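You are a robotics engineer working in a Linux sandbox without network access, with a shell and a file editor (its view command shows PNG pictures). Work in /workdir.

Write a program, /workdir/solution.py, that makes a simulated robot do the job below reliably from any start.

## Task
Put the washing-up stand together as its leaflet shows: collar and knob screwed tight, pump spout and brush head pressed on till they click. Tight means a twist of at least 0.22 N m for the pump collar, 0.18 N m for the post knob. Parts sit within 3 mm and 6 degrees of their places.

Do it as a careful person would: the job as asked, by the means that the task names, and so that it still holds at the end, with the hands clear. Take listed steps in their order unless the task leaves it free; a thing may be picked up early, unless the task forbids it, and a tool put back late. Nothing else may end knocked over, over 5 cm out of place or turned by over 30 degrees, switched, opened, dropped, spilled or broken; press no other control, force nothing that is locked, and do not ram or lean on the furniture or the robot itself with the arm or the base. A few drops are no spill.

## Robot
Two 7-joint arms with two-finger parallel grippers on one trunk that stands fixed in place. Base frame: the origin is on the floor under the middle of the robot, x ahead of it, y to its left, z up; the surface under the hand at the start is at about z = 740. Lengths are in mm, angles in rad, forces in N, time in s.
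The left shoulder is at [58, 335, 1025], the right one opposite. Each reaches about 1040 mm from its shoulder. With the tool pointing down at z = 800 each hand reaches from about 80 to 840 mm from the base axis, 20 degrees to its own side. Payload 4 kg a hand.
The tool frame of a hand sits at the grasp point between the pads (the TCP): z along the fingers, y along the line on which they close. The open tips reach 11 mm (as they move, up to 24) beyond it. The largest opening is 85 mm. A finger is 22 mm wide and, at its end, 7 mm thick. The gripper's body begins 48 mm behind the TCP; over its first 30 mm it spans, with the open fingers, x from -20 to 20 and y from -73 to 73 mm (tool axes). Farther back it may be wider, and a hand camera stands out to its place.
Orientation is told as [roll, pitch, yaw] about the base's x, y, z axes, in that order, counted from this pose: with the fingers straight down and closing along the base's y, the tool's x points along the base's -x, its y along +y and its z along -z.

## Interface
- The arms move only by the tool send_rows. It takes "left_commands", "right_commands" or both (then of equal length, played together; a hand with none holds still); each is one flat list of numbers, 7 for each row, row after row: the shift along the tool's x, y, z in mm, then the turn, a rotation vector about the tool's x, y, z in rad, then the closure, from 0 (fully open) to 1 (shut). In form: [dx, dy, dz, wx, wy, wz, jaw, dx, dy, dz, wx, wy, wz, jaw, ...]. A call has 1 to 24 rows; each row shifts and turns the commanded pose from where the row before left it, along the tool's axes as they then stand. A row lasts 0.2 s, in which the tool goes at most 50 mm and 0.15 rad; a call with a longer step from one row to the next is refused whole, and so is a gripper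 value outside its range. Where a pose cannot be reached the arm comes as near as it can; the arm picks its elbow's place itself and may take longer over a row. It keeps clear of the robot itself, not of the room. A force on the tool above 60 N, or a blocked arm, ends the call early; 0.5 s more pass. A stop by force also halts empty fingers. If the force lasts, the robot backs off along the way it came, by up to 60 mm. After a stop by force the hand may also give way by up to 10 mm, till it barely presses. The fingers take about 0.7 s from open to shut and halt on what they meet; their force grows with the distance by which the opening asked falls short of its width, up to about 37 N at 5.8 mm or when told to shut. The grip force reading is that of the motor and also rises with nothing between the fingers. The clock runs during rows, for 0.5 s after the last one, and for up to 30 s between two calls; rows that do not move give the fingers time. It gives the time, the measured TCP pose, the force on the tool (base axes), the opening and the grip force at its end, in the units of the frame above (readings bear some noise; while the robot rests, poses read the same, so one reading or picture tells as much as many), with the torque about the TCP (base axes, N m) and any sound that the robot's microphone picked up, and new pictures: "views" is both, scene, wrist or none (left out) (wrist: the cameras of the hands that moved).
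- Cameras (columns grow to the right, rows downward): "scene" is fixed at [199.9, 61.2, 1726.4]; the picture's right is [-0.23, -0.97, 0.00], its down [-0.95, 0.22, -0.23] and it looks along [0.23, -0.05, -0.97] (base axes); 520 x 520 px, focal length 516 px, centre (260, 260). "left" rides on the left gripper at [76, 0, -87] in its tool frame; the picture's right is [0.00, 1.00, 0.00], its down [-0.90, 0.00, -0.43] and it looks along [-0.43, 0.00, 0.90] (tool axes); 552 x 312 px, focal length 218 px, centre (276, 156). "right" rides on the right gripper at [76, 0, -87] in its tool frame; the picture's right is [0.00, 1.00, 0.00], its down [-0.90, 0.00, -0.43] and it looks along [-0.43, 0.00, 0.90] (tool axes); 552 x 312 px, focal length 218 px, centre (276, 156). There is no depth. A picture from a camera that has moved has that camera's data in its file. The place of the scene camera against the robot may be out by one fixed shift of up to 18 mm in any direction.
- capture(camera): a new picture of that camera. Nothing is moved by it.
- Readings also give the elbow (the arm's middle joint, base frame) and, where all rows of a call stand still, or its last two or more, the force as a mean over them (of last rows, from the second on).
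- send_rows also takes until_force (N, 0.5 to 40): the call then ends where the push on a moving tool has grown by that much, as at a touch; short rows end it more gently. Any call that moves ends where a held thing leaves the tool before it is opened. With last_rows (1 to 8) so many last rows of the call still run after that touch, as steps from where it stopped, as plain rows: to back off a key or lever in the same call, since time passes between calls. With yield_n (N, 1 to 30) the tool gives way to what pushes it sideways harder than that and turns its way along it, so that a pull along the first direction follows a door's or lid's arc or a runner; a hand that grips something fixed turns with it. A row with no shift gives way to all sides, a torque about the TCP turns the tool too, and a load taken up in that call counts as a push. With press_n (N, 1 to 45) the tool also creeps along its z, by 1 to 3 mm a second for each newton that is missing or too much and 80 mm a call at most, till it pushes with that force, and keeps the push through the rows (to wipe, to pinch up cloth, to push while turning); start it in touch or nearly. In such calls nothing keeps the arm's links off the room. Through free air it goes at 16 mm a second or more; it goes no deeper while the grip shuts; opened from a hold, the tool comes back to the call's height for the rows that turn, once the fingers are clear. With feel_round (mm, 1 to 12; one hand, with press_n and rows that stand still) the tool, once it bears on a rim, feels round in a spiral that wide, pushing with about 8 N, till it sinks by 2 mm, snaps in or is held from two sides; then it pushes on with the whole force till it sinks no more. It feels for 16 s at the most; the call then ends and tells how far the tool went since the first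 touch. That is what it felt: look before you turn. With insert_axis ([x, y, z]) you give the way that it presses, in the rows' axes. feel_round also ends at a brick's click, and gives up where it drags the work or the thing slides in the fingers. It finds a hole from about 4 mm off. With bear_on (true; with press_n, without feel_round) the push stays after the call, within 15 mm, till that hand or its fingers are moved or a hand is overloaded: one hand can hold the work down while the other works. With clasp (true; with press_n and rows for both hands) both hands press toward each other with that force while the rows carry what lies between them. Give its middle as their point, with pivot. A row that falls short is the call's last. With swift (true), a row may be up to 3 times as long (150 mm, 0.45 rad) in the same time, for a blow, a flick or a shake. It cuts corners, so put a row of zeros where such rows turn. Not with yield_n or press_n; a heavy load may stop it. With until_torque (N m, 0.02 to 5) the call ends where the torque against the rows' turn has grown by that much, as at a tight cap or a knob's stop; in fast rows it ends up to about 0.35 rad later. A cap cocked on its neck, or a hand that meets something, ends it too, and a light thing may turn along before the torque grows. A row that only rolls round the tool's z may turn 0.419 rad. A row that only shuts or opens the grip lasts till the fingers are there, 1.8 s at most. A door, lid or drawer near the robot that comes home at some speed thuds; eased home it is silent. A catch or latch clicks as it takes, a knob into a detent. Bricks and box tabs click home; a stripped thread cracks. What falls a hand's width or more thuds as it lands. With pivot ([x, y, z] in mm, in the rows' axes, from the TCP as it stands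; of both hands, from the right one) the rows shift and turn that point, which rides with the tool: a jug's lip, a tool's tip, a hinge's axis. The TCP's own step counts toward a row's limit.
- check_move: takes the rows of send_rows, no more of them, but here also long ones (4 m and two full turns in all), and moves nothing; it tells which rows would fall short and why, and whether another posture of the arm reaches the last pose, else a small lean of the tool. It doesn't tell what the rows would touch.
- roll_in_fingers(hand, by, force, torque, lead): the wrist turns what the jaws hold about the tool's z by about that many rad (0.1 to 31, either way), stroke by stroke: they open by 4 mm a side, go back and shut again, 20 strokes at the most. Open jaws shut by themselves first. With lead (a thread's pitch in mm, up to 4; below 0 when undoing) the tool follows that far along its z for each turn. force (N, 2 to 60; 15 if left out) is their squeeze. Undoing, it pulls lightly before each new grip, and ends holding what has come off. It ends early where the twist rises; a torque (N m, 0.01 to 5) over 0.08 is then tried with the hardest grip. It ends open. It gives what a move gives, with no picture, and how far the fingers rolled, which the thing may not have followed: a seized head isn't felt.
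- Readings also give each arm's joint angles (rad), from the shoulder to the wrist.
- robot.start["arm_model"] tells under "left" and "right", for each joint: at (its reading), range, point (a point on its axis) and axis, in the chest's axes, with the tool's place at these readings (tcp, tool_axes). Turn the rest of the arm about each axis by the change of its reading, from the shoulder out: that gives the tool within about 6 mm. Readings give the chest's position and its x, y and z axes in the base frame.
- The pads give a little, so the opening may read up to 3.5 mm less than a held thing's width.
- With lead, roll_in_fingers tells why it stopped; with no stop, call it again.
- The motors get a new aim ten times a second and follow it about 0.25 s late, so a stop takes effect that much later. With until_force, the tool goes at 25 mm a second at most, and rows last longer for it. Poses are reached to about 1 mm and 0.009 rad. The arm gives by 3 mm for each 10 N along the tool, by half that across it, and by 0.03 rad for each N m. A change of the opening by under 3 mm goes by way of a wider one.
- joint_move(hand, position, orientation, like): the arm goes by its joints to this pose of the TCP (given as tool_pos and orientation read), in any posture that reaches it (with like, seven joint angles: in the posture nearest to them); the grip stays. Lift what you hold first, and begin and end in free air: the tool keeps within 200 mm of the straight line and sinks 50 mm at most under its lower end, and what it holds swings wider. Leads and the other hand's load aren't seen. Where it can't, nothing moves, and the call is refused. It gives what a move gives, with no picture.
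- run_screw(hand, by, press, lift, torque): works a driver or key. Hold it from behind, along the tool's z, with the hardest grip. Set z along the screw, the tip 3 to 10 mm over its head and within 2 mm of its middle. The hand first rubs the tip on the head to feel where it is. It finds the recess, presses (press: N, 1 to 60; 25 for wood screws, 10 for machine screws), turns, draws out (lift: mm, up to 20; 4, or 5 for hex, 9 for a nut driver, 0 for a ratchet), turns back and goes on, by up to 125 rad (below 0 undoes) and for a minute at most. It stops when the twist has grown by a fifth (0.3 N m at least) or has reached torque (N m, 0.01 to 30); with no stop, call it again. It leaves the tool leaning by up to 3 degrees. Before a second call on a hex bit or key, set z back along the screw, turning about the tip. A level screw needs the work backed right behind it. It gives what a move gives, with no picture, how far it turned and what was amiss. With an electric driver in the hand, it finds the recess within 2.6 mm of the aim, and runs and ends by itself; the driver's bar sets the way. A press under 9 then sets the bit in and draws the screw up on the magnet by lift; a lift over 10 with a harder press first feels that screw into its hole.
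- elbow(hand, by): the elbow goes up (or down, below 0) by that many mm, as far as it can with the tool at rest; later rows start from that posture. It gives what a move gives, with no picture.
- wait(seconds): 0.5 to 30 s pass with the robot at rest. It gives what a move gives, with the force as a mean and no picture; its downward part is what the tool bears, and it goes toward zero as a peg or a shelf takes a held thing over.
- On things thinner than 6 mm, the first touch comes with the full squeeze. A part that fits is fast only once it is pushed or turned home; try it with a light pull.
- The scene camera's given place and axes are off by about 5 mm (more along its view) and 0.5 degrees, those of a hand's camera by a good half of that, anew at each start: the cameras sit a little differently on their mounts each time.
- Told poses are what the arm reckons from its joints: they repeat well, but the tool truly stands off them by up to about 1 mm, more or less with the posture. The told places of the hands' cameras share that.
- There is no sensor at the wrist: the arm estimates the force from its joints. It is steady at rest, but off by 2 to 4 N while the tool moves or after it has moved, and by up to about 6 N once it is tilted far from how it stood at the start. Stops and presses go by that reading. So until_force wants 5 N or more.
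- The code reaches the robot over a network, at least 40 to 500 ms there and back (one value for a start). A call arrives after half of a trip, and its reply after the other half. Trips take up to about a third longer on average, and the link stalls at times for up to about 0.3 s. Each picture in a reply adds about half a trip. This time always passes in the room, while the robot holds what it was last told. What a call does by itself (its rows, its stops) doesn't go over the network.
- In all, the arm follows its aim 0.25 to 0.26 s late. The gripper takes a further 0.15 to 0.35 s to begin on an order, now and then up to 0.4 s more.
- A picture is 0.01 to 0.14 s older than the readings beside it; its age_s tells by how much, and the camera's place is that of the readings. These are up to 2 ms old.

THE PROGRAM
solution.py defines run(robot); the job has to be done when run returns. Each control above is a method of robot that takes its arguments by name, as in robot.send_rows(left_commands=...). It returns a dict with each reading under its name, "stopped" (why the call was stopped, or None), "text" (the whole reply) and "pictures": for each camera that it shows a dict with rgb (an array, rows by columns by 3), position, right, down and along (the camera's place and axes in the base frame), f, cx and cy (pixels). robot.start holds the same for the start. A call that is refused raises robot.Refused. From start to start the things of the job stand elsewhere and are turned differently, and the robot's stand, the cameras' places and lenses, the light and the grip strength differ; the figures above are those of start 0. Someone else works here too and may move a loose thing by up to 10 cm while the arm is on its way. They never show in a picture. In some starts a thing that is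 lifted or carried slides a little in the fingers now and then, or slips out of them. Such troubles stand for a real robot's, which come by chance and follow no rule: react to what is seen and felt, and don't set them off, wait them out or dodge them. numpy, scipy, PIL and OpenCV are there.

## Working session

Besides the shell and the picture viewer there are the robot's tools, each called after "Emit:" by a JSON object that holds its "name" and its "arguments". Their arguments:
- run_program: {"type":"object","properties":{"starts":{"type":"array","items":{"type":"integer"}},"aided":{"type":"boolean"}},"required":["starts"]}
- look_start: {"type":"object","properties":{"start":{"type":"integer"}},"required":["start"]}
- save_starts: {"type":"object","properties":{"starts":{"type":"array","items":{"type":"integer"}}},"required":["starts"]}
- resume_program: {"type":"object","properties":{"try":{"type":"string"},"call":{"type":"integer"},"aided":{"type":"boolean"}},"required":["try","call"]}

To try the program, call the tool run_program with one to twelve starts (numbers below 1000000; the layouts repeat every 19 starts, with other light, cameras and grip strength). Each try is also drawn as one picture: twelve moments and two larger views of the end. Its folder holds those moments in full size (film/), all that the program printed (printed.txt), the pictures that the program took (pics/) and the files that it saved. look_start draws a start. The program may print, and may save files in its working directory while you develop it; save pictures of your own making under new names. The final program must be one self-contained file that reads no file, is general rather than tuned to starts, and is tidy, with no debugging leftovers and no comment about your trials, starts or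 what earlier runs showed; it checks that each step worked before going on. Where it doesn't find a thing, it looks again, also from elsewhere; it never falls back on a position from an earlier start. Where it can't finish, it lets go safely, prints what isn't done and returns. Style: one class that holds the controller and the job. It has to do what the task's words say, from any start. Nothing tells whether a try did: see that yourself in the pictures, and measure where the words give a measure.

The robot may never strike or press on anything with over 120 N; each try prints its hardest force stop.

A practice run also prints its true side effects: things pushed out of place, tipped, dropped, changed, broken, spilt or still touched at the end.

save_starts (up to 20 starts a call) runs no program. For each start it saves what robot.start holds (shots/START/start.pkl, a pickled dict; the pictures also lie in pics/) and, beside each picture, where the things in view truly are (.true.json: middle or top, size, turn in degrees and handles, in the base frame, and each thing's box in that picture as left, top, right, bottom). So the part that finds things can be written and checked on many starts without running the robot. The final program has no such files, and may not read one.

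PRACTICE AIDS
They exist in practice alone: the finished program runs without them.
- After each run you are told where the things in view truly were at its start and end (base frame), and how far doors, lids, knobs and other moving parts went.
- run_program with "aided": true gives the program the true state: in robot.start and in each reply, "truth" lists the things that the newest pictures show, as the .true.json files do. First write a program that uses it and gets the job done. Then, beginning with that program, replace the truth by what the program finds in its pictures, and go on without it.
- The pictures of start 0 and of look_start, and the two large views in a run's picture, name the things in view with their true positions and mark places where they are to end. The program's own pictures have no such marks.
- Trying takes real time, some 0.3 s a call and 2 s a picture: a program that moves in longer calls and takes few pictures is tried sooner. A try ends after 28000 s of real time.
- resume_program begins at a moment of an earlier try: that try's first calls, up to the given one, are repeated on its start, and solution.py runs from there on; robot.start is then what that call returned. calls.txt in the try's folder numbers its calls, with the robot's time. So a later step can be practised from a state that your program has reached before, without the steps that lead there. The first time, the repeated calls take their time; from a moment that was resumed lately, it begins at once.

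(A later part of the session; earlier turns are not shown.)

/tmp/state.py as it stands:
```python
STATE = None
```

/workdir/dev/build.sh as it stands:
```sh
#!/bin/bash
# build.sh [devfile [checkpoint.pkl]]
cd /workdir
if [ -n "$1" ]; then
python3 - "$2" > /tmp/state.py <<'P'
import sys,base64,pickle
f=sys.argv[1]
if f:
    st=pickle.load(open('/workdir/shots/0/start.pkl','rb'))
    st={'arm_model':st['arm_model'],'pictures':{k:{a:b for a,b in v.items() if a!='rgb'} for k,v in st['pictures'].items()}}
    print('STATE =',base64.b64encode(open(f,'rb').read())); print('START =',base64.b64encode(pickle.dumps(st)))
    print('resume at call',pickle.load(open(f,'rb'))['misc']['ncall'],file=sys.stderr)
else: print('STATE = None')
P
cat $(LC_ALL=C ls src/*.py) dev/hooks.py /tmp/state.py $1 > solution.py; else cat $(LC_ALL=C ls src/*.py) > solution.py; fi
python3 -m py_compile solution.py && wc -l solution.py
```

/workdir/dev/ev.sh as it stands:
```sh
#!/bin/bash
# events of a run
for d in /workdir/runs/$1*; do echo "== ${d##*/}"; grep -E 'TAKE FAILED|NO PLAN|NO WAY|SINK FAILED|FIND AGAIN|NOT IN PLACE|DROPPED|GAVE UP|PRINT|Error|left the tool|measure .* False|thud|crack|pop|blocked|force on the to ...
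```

```bash
cd /workdir; dev/ev.sh 034_start222 150 30; dev/ev.sh 034_start233 150 40;  dev/ev.sh 034_start224 150 60
```

```text
== 034_start222
FIND AGAIN base at [565.1 132.6 753. ] y-86.3 l0.0 | err [ 64.1 -39.4 -0. ] y-86.0 l0
DROPPED grid [354.0, 176.0, 758.0] tilt 27 from [450. 165. 788.]
PRINT Looking again: dropped.
FIND AGAIN grid at [449.8 164.6 795.8] y91.5 l0.2 | err [ 95.8 -11.4 37.8] y98.0 l27
DROPPED pot [441.0, -79.0, 761.0] tilt 0 from [477. 29. 807.]
PRINT Looking again: dropped.
FIND AGAIN pot at [477.3 29. 828.4] y5.7 l0.2 | err [ 36.3 108. 67.4] y152.0 l0
DROPPED no: twisted
NOT IN PLACE spout [0.6 0.2 0. ] [ -0. -0. -13.8]
PRINT Correcting: the spout has gone on askew.
#493 1164s l heard: pop
#516 1206s l heard: thud, thud
DROPPED head [49.0, -202.0, 67.0] tilt 89 from [451. 51. 903.]
PRINT Looking again: dropped.
FIND AGAIN head at [451.1 51.2 921.2] y13.4 l0.3 | err [402.1 253.2 854.2] y-34.0 l89
PRINT Setback: the head is not to be seen.
FIND AGAIN head at [483.8 143.9 784.1] y5.9 l0.0 | err [434.8 345.9 717.1] y-34.0 l89
GAVE UP head the head is not to be seen
#770 2040s l heard: thud
DROPPED bar [319.0, 118.0, 751.0] tilt 90 from [523. 165. 962.]
PRINT Looking again: dropped.
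FIND AGAIN bar at [523.1 164.8 975.5] y91.7 l0.4 | err [204.1 46.8 224.5] y-90.0 l90
#872 2310s l stopped in row 1 (left hand): the held thing left the tool; the commanded pose is now the measured one
TAKE FAILED bar
TAKE FAILED bar
PRINT The stand is assembled.
== 034_start233
PRINT Correcting: the grid has slid in the fingers.
#208 407s r heard: thud
DROPPED insert [571.0, 13.0, 777.0] tilt 82 from [529. 78. 868.]
PRINT Looking again: dropped.
FIND AGAIN insert at [528.9 77.9 922.3] y151.3 l0.2 | err [-42.1 64.9 145.3] y-59.0 l82
#372 720s l heard: thud
DROPPED collar [651.0, 151.0, 748.0] tilt 0 from [557. 136. 899.]
PRINT Looking again: dropped.
FIND AGAIN collar at [557.4 136.1 906.7] y6.4 l0.2 | err [-93.6 -14.9 158.7] y78.0 l0
DROPPED no: twisted
NOT IN PLACE spout [0.1 0.3 0. ] [-0. -0. 14.5]
PRINT Correcting: the spout has gone on askew.
#486 1036s r heard: pop
DROPPED head [500.0, -51.0, 892.0] tilt 47 from [524. -46. 903.]
PRINT Looking again: dropped.
FIND AGAIN head at [524.1 -45.9 920.6] y29.2 l0.3 | err [24.1 5.1 28.6] y134.0 l47
#514 1080s r stopped in row 3 (right hand): the held thing left the tool; the commanded pose is now the measured one
measure handle False [109, 110] 0.02[-0.6 0.2 0. ] at [524.8 -46.7 820.3] y-0.8 l0.2 | err [-88.2 -39.7 51.3] y-97.0 l114
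SINK FAILED head at [524.4 -46.8 870.6] y164.2 l0.4 | err [ 0.4 0.2 -0.4] y123.0 l1
measure handle False [112, 113] 0.03[-0.5 0.1 0. ] at [524.8 -46.8 820.3] y-0.8 l0.2 | err [-88.2 -39.8 51.3] y-97.0 l114
SINK FAILED head at [524.3 -46.7 868.2] y164.5 l0.4 | err [-0.7 0.3 -0.8] y124.0 l0
measure handle False [115, 116] 0.02[-0.4 0.3 0. ] at [524.5 -46.8 820.3] y-0.8 l0.2 | err [-88.5 -39.8 51.3] y-97.0 l114
SINK FAILED head at [524.8 -46.9 867.1] y164.5 l0.2 | err [-0.2 0.1 0.1] y124.0 l1
measure handle False [118, 119] 0.02[-0.5 0.4 0. ] at [524.7 -46.9 820.3] y-1.0 l0.2 | err [-88.3 -39.9 51.3] y-97.0 l114
SINK FAILED head at [525. -47.4 875.9] y164.0 l0.2 | err [-1. 0.6 -0.1] y123.0 l1
PRINT Setback: the head does not go into its place.
FIND AGAIN head at [393. 227. 758.1] y75.0 l0.0 | err [0. 1. 0.1] y34.0 l0
measure handle False [131, 132] 0.05[0. 0.3 0. ] at [524.4 -46.2 820.3] y-0.8 l0.2 | err [-88.6 -39.2 51.3] y-97.0 l114
SINK FAILED head at [524.6 -45.8 871. ] y-30.9 l0.1 | err [ 0.6 0.2 -0. ] y5.0 l0
measure handle False [134, 135] 0.04[-0.3 0.3 0. ] at [524.2 -46.4 820.3] y-0.8 l0.2 | err [-88.8 -39.4 51.3] y-97.0 l114
SINK FAILED head at [524.1 -46.2 870.6] y-30.5 l0.1 | err [ 0.1 -0.2 0.6] y6.0 l0
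measure handle False [137, 138] 0.04[0.5 0.1 0. ] at [524.2 -46.4 820.3] y-0.8 l0.2 | err [-88.8 -39.4 51.3] y-97.0 l114
SINK FAILED head at [523.5 -46.7 873.2] y-30.5 l0.3 | err [ 0.5 -0.7 0.2] y6.0 l0
measure handle False [140, 141] 0.05[-0.3 0.1 0. ] at [524.4 -46.7 820.3] y-0.8 l0.2 | err [-88.6 -39.7 51.3] y-97.0 l114
SINK FAILED head at [524.5 -46.5 875.3] y-30.6 l0.1 | err [ 0.5 -0.5 0.3] y6.0 l0
PRINT Setback: the head does not go into its place.
FIND AGAIN head at [390. 224. 758.1] y-0.0 l0.0 | err [1. 0. 0.1] y37.0 l0
measure handle False [153, 154] 0.04[0.2 0.1 0. ] at [524.9 -46.8 820.3] y-0.8 l0.2 | err [-88.1 -39.8 51.3] y-97.0 l114
SINK FAILED head at [524.5 -46.3 866.2] y-0.8 l0.2 | err [0.5 0.7 0.2] y41.0 l0
measure handle False [156, 157] 0.04[0.1 0.6 0. ] at [524.9 -46.9 820.3] y-0.8 l0.2 | err [-88.1 -39.9 51.3] y-97.0 l114
== 034_start224
DROPPED flask [474.0, -24.0, 812.0] tilt 29 from [472. -32. 788.]
PRINT Looking again: dropped.
FIND AGAIN flask at [471.9 -32.3 835.5] y79.2 l0.0 | err [-2.1 -8.3 23.5] y-92.0 l29
measure pot False [45, 46] 0.46[-0.3 0.4 -0.2] at [303.7 -40.4 761. ] y9.6 l0.0 | err [ 5.7 -85.4 -0. ] y154.0 l0
PRINT Looking again: the pot is gone.
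FIND AGAIN pot at [303.7 -40.4 761. ] y9.6 l0.0 | err [ 5.7 -85.4 -0. ] y154.0 l0
DROPPED pot [378.0, 42.0, 763.0] tilt 90 from [491. 129. 808.]
PRINT Looking again: dropped.
FIND AGAIN pot at [490.5 129. 829. ] y17.8 l0.2 | err [112.5 87. 66. ] y167.0 l90
TAKE FAILED pot
#520 1192s r heard: thud
 #521 wait heard: thud
#522 1195s r heard: thud, thud
DROPPED insert [130.0, 119.0, 10.0] tilt 82 from [472. -33. 868.]
PRINT Looking again: dropped.
FIND AGAIN insert at [472.3 -32.8 921.9] y34.2 l0.2 | err [ 342.3 -151.8 911.9] y47.0 l82
TAKE FAILED insert
PRINT Looking again: the insert is not where it was.
FIND AGAIN insert at [461.2 -63.1 772.7] y163.9 l78.0 | err [ 193.2 -181.1 761.7] y119.0 l82
PRINT Looking again: the bar is not where it was.
FIND AGAIN bar at [365.2 -20.5 753. ] y90.2 l0.0 | err [11.2 0.5 0. ] y-77.0 l0
TAKE FAILED insert
FIND AGAIN insert at [671.5 -31.4 750.6] y101.0 l82.0 | err [ 403.5 -149.4 739.6] y119.0 l82
NO PLAN insert 1s at [686.3 -20.5 753. ] y97.7 l94.0 | err [ 418.3 -138.5 742. ] y119.0 l82
PRINT Setback: neither hand can bring the insert to its place.
FIND AGAIN insert at [686.3 -20.5 753. ] y97.7 l94.0 | err [ 418.3 -138.5 742. ] y119.0 l82
PRINT Looking again: the insert is not where it was.
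FIND AGAIN insert at [492. 9.6 872.1] y39.8 l117.5 | err [ 224. -108.4 861.1] y119.0 l82
TAKE FAILED insert
FIND AGAIN insert at [671.1 -20.2 750.6] y-87.2 l82.0 | err [ 403.1 -138.2 739.6] y119.0 l82
measure insert False [223, 224] 0.39[ 5.1 0.4 -0.1] 0.45[ 4.8 0.2 -0.1] at [671.8 -39.5 750.6] y96.0 l82.0 | err [ 403.8 -157.5 739.6] y119.0 l82
PRINT Looking again: the insert is gone.
FIND AGAIN insert at [671.8 -39.5 750.6] y96.0 l82.0 | err [ 403.8 -157.5 739.6] y119.0 l82
PRINT Setback: the insert is not to be seen.
FIND AGAIN insert at [408.9 -16.2 776.6] y-91.4 l82.0 | err [ 140.9 -134.2 765.6] y119.0 l82
measure insert False [253, 254] 0.13[0.3 6.8 0. ] 0.12[0.5 6. 0. ] at [ 590.7 -239.3 806.8] y-98.0 l29.0 | err [ 322.7 -357.3 795.8] y119.0 l82
PRINT Looking again: the insert is gone.
FIND AGAIN insert at [ 590.7 -239.3 806.8] y-98.0 l29.0 | err [ 322.7 -357.3 795.8] y119.0 l82
PRINT Setback: the insert is not to be seen.
FIND AGAIN insert at [409.5 -17.7 776.6] y-92.4 l82.0 | err [ 141.5 -135.7 765.6] y119.0 l82
GAVE UP insert the insert is not to be seen
#1541 4636s l heard: thud
DROPPED head [379.0, -139.0, 758.0] tilt 0 from [ 412. -101. 903.]
PRINT Looking again: dropped.
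FIND AGAIN head at [ 411.8 -101.3 920.9] y7.6 l0.3 | err [ 32.8 37.7 162.9] y-47.0 l0
PRINT Looking again: the insert is not where it was.
FIND AGAIN insert at [409.1 -16.8 776.6] y-91.7 l82.0 | err [ 137.1 -104.8 765.6] y-88.0 l82
PRINT Setback: the insert is not to be seen.
GAVE UP post there is no room to put the post down
PRINT The stand is assembled.
```

```bash
cd /workdir && dev/build.sh && awk 'length>120{print FILENAME": "FNR}' solution.py; python3 -m pyflakes solution.py 2>&1 | head; grep -n "open(\|pickle\|truth\|log(" solution.py | head; grep -n "#" solution.py | grep -v "# ---" | cut -c1-150; cp solution.py solution_035_clean.py; rm -rf src_035_backup; cp -r src src_035_backup
```

```text
1847 solution.py
python3.13: No module named pyflakes
552:    return np.log(cv2.GaussianBlur(view.rgb, (0, 0), 0.7) + 20) @ mix
26:HOLE_OVERRUN = 0.5  # holes stand this far out of the face that they open
27:EDGE_SPREAD = 1.0  # pixels
30:# How freely a pose may change in a fit: three shifts, then three turns.
41:SWAYING = np.array([0, 0, 0, 0.01, 0.015, 0])  # added for tall parts
42:HOPS = np.array([6, 6, 6, 0.5, 0.5, 0.5])  # between the poses from which a wide fit sets out
43:SAGS = np.outer([-3, 3, -6, 6, 9, 12, 15, 18, 21, 24], np.eye(6)[2])  # how a load may slide along the fingers
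44:SWIVELS = np.outer(np.radians([-5, 5, -10, 10, -15, 15, -21, 21]), np.eye(6)[5])  # and turn between them
49:PACKED = {"insert": 4, "post": 30}  # how high these stand in the packing block
50:SEEN, SURE, CERTAIN, CLEARLY_BETTER = 0.4, 0.7, 0.9, 0.08  # on the scale of belief, 0 to 1
51:ROUND_STEP = 15 * DEG  # how finely the ways round a round part are tried
54:OPEN_WIDE, OPEN_ENOUGH, OPEN_BARELY = 24, 14, 6  # openings beyond a part's width
56:ARM_GIVE = 0.3  # mm for each N along the tool
58:WARY = {"until_force": 15}  # for going on after a move was stopped
59:STROKE = 2.4  # the wrist's turn between two grips when screwing
537:# Shade, red against green and yellow against blue, counted from the table's: mean and spread.
742:KNUCKLES = 32  # so far behind the TCP the room between the fingers narrows
950:        self.clicked = False  # whether a catch was last heard to take rather than to let go
955:        self.known = {}  # what planning has worked out since anything last moved
956:        self.unmoved = []  # things that are not to be doubted during this step
957:        self.shunned = []  # postures in which an arm failed during this step
1083:        ways = [(0, None, 1), (200, None, 4), (300, inward, 1), (400, inward, 4)]  # extra length, via, righting
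1132:                ahead[-1] *= 2  # the work at the goal needs room to spare
1263:            exposed = tumbled and other.width and not other.fitted  # the falling thing may have knocked it away
1298:        if best.belief > least and thing.name == "grid" and thing.pose is not None:  # its two faces are alike
1756:        miss = np.linalg.norm((carry(offset, thing.middle) - thing.middle) * (1, 1, 0.6))  # height is seen less well
```

Emit:
{"name": "run_program", "arguments": {"starts": [143,144,145,146,147,148]}}

```text
start 143: the program ran to its end; ended at 1336 s after 562 calls; force stops 0; side effects: none; picture: runs/035_start143/film.png
truly, at the start (base frame, mm): stand base middle [450.0, 55.0, 753.0], turned -88.0 degrees; soap flask middle [246.0, 15.0, 787.0], turned 78.0 degrees; pump insert middle [466.0, -195.0, 798.0], turned -95.0 degrees; sponge grid middle [257.0, 146.0, 748.0], turned -88.0 degrees; brush pot middle [331.0, 76.0, 761.0], turned 141.0 degrees; brush handle middle [295.0, -250.0, 801.0], turned 25.0 degrees; square post middle [462.0, -251.0, 867.0], turned -95.0 degrees; cloth bar middle [316.0, -135.0, 753.0], turned 13.0 degrees; pump collar middle [591.0, 299.0, 748.0], turned -70.0 degrees; pump spout middle [433.0, 269.0, 752.0], turned -144.0 degrees; brush head middle [430.0, -324.0, 758.0], turned 107.0 degrees; post knob middle [401.0, 343.0, 749.0], turned -63.0 degrees; stand leaflet middle [701.0, -29.0, 873.0], turned -85.0 degrees; packing block middle [464.0, -223.0, 775.0], turned -95.0 degrees; link piece middle [545.0, -295.0, 747.0], turned -90.0 degrees; power block middle [615.0, -297.0, 751.0], turned -90.0 degrees
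truly, at the end (base frame, mm): stand base middle [449.0, 55.0, 753.0], turned -88.0 degrees; soap flask middle [434.0, 140.0, 799.0], turned 92.0 degrees; sponge grid middle [425.0, 55.0, 768.0], turned -87.0 degrees; brush pot middle [439.0, -30.0, 773.0], turned -161.0 degrees; brush handle middle [439.0, -29.0, 820.0], turned 55.0 degrees; square post middle [485.0, 57.0, 843.0], turned 0.0 degrees; cloth bar middle [485.0, 57.0, 929.0], turned -90.0 degrees; pump collar middle [434.0, 140.0, 844.0], turned -87.0 degrees; pump spout middle [421.0, 139.0, 876.0], turned -87.0 degrees; brush head middle [439.0, -29.0, 888.0], turned -147.0 degrees; post knob middle [485.0, 57.0, 937.0], turned -161.0 degrees
Correcting: the flask has slid in the fingers.
Correcting: the collar has slid in the fingers.
The stand is assembled.

start 144: the program ran to its end; ended at 1426 s after 551 calls; force stops 0; side effects: none; picture: runs/035_start144/film.png
truly, at the start (base frame, mm): stand base middle [610.0, 74.0, 753.0], turned -90.0 degrees; soap flask middle [501.0, 262.0, 787.0], turned -14.0 degrees; pump insert middle [610.0, -125.0, 798.0], turned -112.0 degrees; sponge grid middle [363.0, 31.0, 748.0], turned -45.0 degrees; brush pot middle [451.0, -54.0, 761.0], turned 90.0 degrees; brush handle middle [337.0, -138.0, 801.0], turned -87.0 degrees; square post middle [589.0, -177.0, 867.0], turned -112.0 degrees; cloth bar middle [502.0, 76.0, 753.0], turned -104.0 degrees; pump collar middle [406.0, 335.0, 748.0], turned 134.0 degrees; pump spout middle [381.0, 206.0, 752.0], turned -153.0 degrees; brush head middle [409.0, -141.0, 758.0], turned -52.0 degrees; post knob middle [515.0, -64.0, 749.0], turned 15.0 degrees; packing block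 middle [599.0, -151.0, 775.0], turned -112.0 degrees; link piece middle [645.0, -295.0, 747.0], turned -90.0 degrees
truly, at the end (base frame, mm): stand base middle [610.0, 74.0, 753.0], turned -90.0 degrees; soap flask middle [598.0, 159.0, 799.0], turned 1.0 degrees; sponge grid middle [586.0, 74.0, 768.0], turned -90.0 degrees; brush pot middle [596.0, -11.0, 773.0], turned 116.0 degrees; brush handle middle [597.0, -11.0, 820.0], turned -94.0 degrees; square post middle [646.0, 74.0, 843.0], turned -91.0 degrees; cloth bar middle [646.0, 74.0, 929.0], turned -91.0 degrees; pump collar middle [598.0, 159.0, 844.0], turned 111.0 degrees; pump spout middle [586.0, 158.0, 876.0], turned -90.0 degrees; brush head middle [596.0, -11.0, 888.0], turned -28.0 degrees; post knob middle [646.0, 74.0, 937.0], turned 49.0 degrees
Looking again: the bar is not where it was.
The stand is assembled.

start 145: the program ran to its end; ended at 1638 s after 679 calls; force stops 0; side effects: none; picture: runs/035_start145/film.png
truly, at the start (base frame, mm): stand base middle [528.0, 56.0, 753.0], turned -91.0 degrees; soap flask middle [654.0, -2.0, 787.0], turned -78.0 degrees; pump insert middle [636.0, -101.0, 798.0], turned -73.0 degrees; sponge grid middle [413.0, 139.0, 748.0], turned -79.0 degrees; brush pot middle [431.0, -125.0, 761.0], turned 83.0 degrees; brush handle middle [413.0, -257.0, 801.0], turned -75.0 degrees; square post middle [653.0, -155.0, 867.0], turned -73.0 degrees; cloth bar middle [379.0, -24.0, 753.0], turned -137.0 degrees; pump collar middle [647.0, 152.0, 748.0], turned -151.0 degrees; pump spout middle [335.0, 247.0, 752.0], turned -129.0 degrees; brush head middle [496.0, -193.0, 758.0], turned 75.0 degrees; post knob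 middle [494.0, -117.0, 749.0], turned 50.0 degrees; packing block middle [645.0, -128.0, 775.0], turned -73.0 degrees; link piece middle [645.0, -295.0, 747.0], turned -90.0 degrees
truly, at the end (base frame, mm): stand base middle [528.0, 56.0, 753.0], turned -91.0 degrees; soap flask middle [518.0, 141.0, 799.0], turned 0.0 degrees; sponge grid middle [504.0, 57.0, 768.0], turned -91.0 degrees; brush pot middle [513.0, -29.0, 773.0], turned 98.0 degrees; brush handle middle [513.0, -28.0, 820.0], turned -50.0 degrees; square post middle [564.0, 55.0, 843.0], turned -3.0 degrees; cloth bar middle [564.0, 55.0, 929.0], turned -94.0 degrees; pump collar middle [518.0, 141.0, 844.0], turned -138.0 degrees; pump spout middle [505.0, 142.0, 876.0], turned -92.0 degrees; brush head middle [513.0, -28.0, 888.0], turned 53.0 degrees; post knob middle [564.0, 55.0, 937.0], turned 8.0 degrees
Looking again: the pot has left the fingers.
Setback: the left hand finds no clear way.
The stand is assembled.

start 146: the program ran to its end; ended at 1463 s after 596 calls; force stops 0; side effects: none; picture: runs/035_start146/film.png
truly, at the start (base frame, mm): stand base middle [566.0, 133.0, 753.0], turned -86.0 degrees; soap flask middle [567.0, 349.0, 787.0], turned -1.0 degrees; pump insert middle [482.0, -32.0, 750.0], turned -105.0 degrees; sponge grid middle [301.0, 252.0, 748.0], turned 83.0 degrees; brush pot middle [445.0, -107.0, 761.0], turned 149.0 degrees; brush handle middle [452.0, -176.0, 801.0], turned -144.0 degrees; square post middle [549.0, -131.0, 867.0], turned -95.0 degrees; cloth bar middle [334.0, 33.0, 753.0], turned -120.0 degrees; pump collar middle [387.0, 180.0, 748.0], turned -167.0 degrees; pump spout middle [464.0, 486.0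, 752.0], turned -34.0 degrees; brush head middle [299.0, -85.0, 758.0], turned -4.0 degrees; post knob middle [311.0, 345.0, 749.0], turned -179.0 degrees; packing block middle [551.0, -103.0, 775.0], turned -95.0 degrees; link piece middle [595.0, -195.0, 747.0], turned -90.0 degrees; stand leaflet middle [791.0, 195.0, 873.0], turned -92.0 degrees
truly, at the end (base frame, mm): stand base middle [566.0, 133.0, 753.0], turned -86.0 degrees; soap flask middle [549.0, 217.0, 799.0], turned 5.0 degrees; pump insert middle [548.0, 217.0, 822.0], turned 57.0 degrees; sponge grid middle [542.0, 131.0, 768.0], turned 93.0 degrees; brush pot middle [558.0, 47.0, 773.0], turned 143.0 degrees; brush handle middle [559.0, 47.0, 820.0], turned -83.0 degrees; square post middle [602.0, 135.0, 843.0], turned -88.0 degrees; cloth bar middle [602.0, 135.0, 929.0], turned -89.0 degrees; pump collar middle [549.0, 217.0, 844.0], turned -111.0 degrees; pump spout middle [536.0, 216.0, 876.0], turned -87.0 degrees; brush head middle [559.0, 47.0, 888.0], turned 22.0 degrees; post knob middle [602.0, 135.0, 937.0], turned 87.0 degrees
The stand is assembled.

start 147: the program ran to its end; ended at 1589 s after 567 calls; force stops 0; side effects: none; picture: runs/035_start147/film.png
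truly, at the start (base frame, mm): stand base middle [575.0, 33.0, 753.0], turned 92.0 degrees; soap flask middle [510.0, 282.0, 787.0], turned 105.0 degrees; pump insert middle [560.0, -150.0, 798.0], turned -77.0 degrees; sponge grid middle [369.0, 90.0, 748.0], turned -86.0 degrees; brush pot middle [469.0, -235.0, 761.0], turned 40.0 degrees; brush handle middle [460.0, -126.0, 801.0], turned -172.0 degrees; square post middle [572.0, -205.0, 867.0], turned -77.0 degrees; cloth bar middle [450.0, 45.0, 753.0], turned -83.0 degrees; pump collar middle [667.0, 315.0, 748.0], turned 56.0 degrees; pump spout middle [372.0, 209.0, 752.0], turned -141.0 degrees; brush head middle [475.0, -310.0, 758.0], turned 170.0 degrees; post knob middle [345.0, -119.0, 749.0], turned -78.0 degrees; packing block middle [566.0, -177.0, 775.0], turned -77.0 degrees; stand leaflet middle [778.0, 6.0, 873.0], turned -86.0 degrees; link piece middle [645.0, -295.0, 747.0], turned -90.0 degrees
truly, at the end (base frame, mm): stand base middle [575.0, 33.0, 753.0], turned 92.0 degrees; soap flask middle [590.0, -51.0, 799.0], turned 3.0 degrees; pump insert middle [591.0, -52.0, 822.0], turned -72.0 degrees; sponge grid middle [599.0, 34.0, 768.0], turned -88.0 degrees; brush pot middle [586.0, 119.0, 773.0], turned 120.0 degrees; brush handle middle [587.0, 119.0, 820.0], turned -135.0 degrees; square post middle [539.0, 31.0, 843.0], turned 0.0 degrees; cloth bar middle [539.0, 32.0, 929.0], turned -91.0 degrees; pump collar middle [590.0, -51.0, 844.0], turned 36.0 degrees; pump spout middle [603.0, -52.0, 876.0], turned 91.0 degrees; brush head middle [586.0, 119.0, 888.0], turned 131.0 degrees; post knob middle [539.0, 31.0, 937.0], turned 175.0 degrees
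Looking again: the bar has left the fingers.
The stand is assembled.

start 148: the program ran to its end; ended at 1196 s after 499 calls; force stops 0; side effects: none; picture: runs/035_start148/film.png
truly, at the start (base frame, mm): stand base middle [477.0, 54.0, 753.0], turned 79.0 degrees; soap flask middle [531.0, 344.0, 787.0], turned -114.0 degrees; pump insert middle [570.0, -153.0, 798.0], turned -88.0 degrees; sponge grid middle [457.0, -163.0, 748.0], turned 107.0 degrees; brush pot middle [304.0, -40.0, 761.0], turned 154.0 degrees; brush handle middle [390.0, -281.0, 801.0], turned -127.0 degrees; square post middle [573.0, -209.0, 867.0], turned -88.0 degrees; cloth bar middle [365.0, -20.0, 753.0], turned -90.0 degrees; pump collar middle [311.0, 162.0, 748.0], turned 49.0 degrees; pump spout middle [465.0, 246.0, 752.0], turned -65.0 degrees; brush head middle [368.0, -213.0, 758.0], turned -57.0 degrees; post knob middle [280.0, -132.0, 749.0], turned -40.0 degrees; packing block middle [572.0, -181.0, 775.0], turned -88.0 degrees; link piece middle [595.0, -295.0, 747.0], turned -90.0 degrees; power block middle [665.0, -297.0, 751.0], turned -90.0 degrees; stand leaflet middle [773.0, -8.0, 873.0], turned -83.0 degrees
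truly, at the end (base frame, mm): stand base middle [477.0, 54.0, 753.0], turned 79.0 degrees; soap flask middle [474.0, -32.0, 799.0], turned -100.0 degrees; sponge grid middle [501.0, 49.0, 768.0], turned 80.0 degrees; brush pot middle [507.0, 135.0, 773.0], turned 106.0 degrees; square post middle [442.0, 60.0, 843.0], turned -13.0 degrees; cloth bar middle [442.0, 61.0, 929.0], turned -103.0 degrees; pump collar middle [474.0, -32.0, 844.0], turned 6.0 degrees; pump spout middle [486.0, -34.0, 876.0], turned 80.0 degrees; brush head middle [507.0, 135.0, 888.0], turned -23.0 degrees; post knob middle [442.0, 60.0, 937.0], turned -168.0 degrees
The stand is assembled.
```

```bash
cd /workdir; cat runs/035_start145/printed.txt; head -5 runs/035_start145/calls.txt | cut -c1-200; grep -c "" runs/035_start145/calls.txt; grep -n "15" runs/035_start14*/calls.txt | grep -i "until_force[=: ]*15" | cut -c1-220 | head -30; grep -n -i "left the tool" runs/035_start14*/calls.txt | cut -c1-200
```

```text
Looking again: the pot has left the fingers.
Setback: the left hand finds no clear way.
The stand is assembled.
1 4.0 s send_rows
2 7.9 s send_rows
3 13.4 s send_rows
4 18.7 s send_rows
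5 19.9 s wait
679
```

View /workdir/runs/035_start145/film.png

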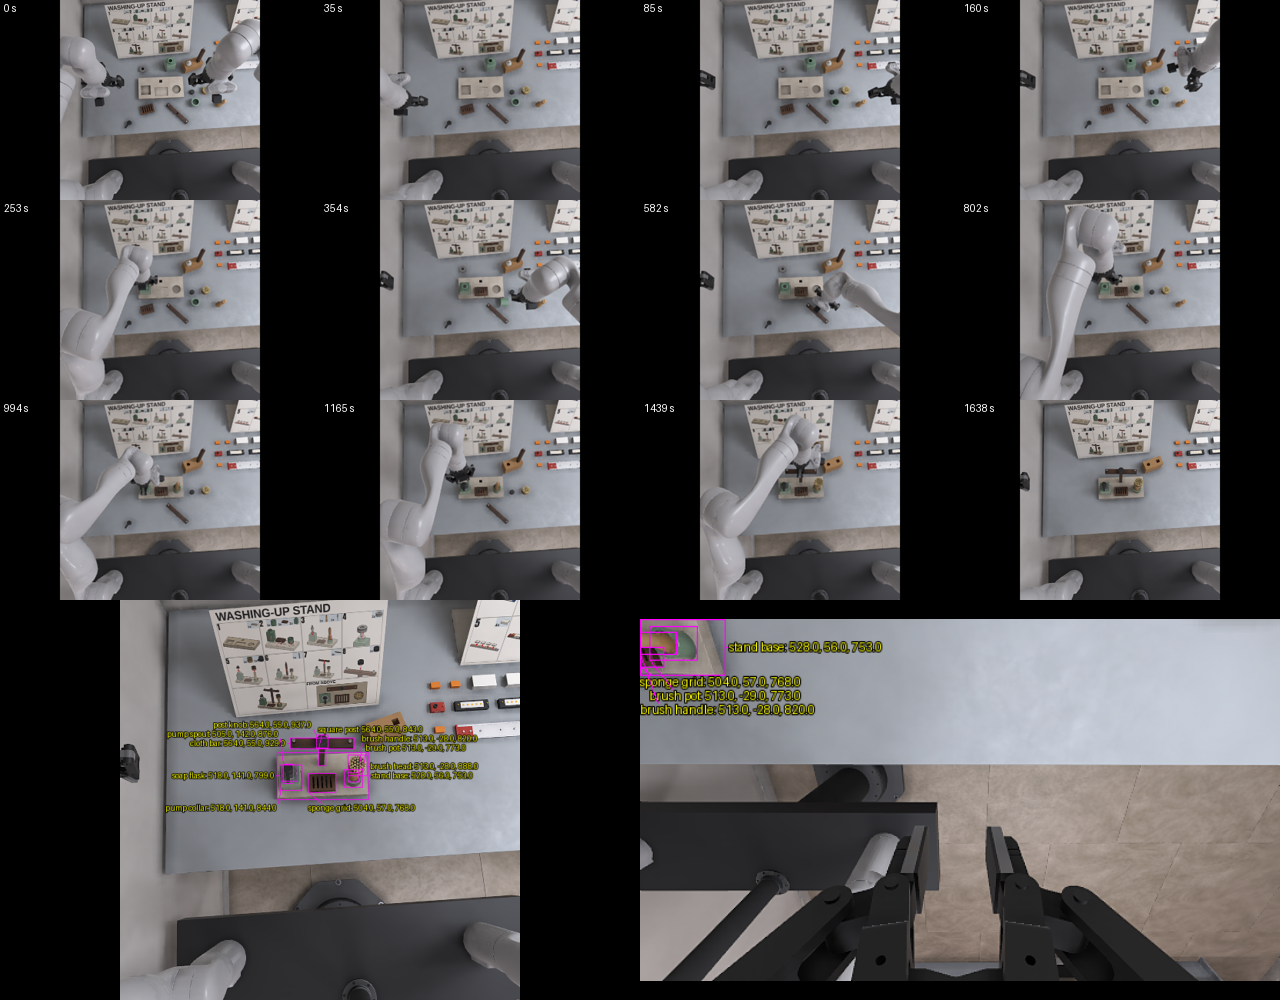

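```bash
cd /workdir && awk 'NF>4' runs/035_start145/calls.txt | cut -c1-160 | grep -v roll_in | head -30; awk '{d=$2-p; p=$2; if (d>9 && $2>300) printf "%s:%ss+%d(%s) ", $1,int($2),d,$4}' runs/035_start145/calls.txt; ls runs/035_start145/pics | wc -l
```

```text
181:375s+11(send_rows) 191:424s+31(send_rows) 280:615s+31(send_rows) 337:742s+17(send_rows) 474:1064s+9(roll_in_fingers) 476:1085s+15(roll_in_fingers) 478:1101s+14(roll_in_fingers) 657:1524s+9(roll_in_fingers) 661:1553s+9(roll_in_fingers) 667:1604s+17(roll_in_fingers) 669:1621s+13(roll_in_fingers) 244
```

```bash
cd /workdir && awk '{d=$2-p; p=$2; if ($1>=337 && $1<=462) printf "%s:%s%.0f ", $1,substr($4,1,1),d}' runs/035_start145/calls.txt; echo; ls runs/035_start145/pics | grep png | sed -n 58,95p | tr '\n' ' '
python3 - <<'P'
import glob,cv2,numpy as np
fs=sorted(glob.glob('/workdir/runs/035_start145/pics/*.png'))[66:90]
ims=[cv2.putText(cv2.resize(cv2.imread(f),(368,208)),f.split('/')[-1][:-4],(4,16),0,.5,(0,255,255),1) for f in fs]
cv2.imwrite('/workdir/pics/m.png',np.vstack([np.hstack(ims[i:i+4]) for i in range(0,24,4)]))
P
```

```text
337:s18 338:s4 339:j1 340:j2 341:s1 342:w1 343:c0 344:s2 345:w1 346:c0 347:s4 348:s2 349:w1 350:c0 351:s2 352:s5 353:w1 354:c0 355:s2 356:w1 357:c0 358:s4 359:s1 360:s4 361:s1 362:s2 363:s2 364:s2 365:w1 366:c0 367:s2 368:w1 369:c0 370:s5 371:s4 372:s3 373:s4 374:s4 375:w1 376:c0 377:s2 378:w1 379:c0 380:s4 381:s2 382:w1 383:c0 384:s3 385:s3 386:w1 387:c0 388:s2 389:w1 390:c0 391:s4 392:s1 393:s3 394:s4 395:s1 396:s2 397:s2 398:s2 399:w1 400:c0 401:s2 402:w1 403:c0 404:s3 405:s4 406:s4 407:w1 408:c0 409:s2 410:w1 411:c0 412:s5 413:s2 414:w1 415:c0 416:s2 417:s3 418:w1 419:c0 420:s2 421:w1 422:c0 423:s3 424:s1 425:s4 426:s1 427:s2 428:s2 429:s2 430:w1 431:c0 432:s2 433:w1 434:c0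 435:s3 436:s4 437:s3 438:s5 439:w1 440:c0 441:s2 442:w1 443:c0 444:s4 445:s2 446:w1 447:c0 448:s2 449:s4 450:w1 451:c0 452:s2 453:w1 454:c0 455:s3 456:s1 457:s4 458:s2 459:s1 460:r7 461:s6 462:r9 
375_left.png 382_left.png 389_left.png 392_left.png 397_left.png 401_left.png 404_left.png 413_left.png 416_left.png 424_right.png 427_right.png 431_right.png 435_right.png 438_right.png 449_right.png 452_right.png 457_right.png 460_right.png 464_right.png 468_right.png 471_right.png 481_right.png 484_right.png 490_left.png 493_left.png 497_left.png 502_left.png 505_left.png 537_left.png 540_left.png 544_left.png 547_left.png 551_left.png 555_left.png 558_left.png 567_left.png 570_left.png 577_right.png 
```

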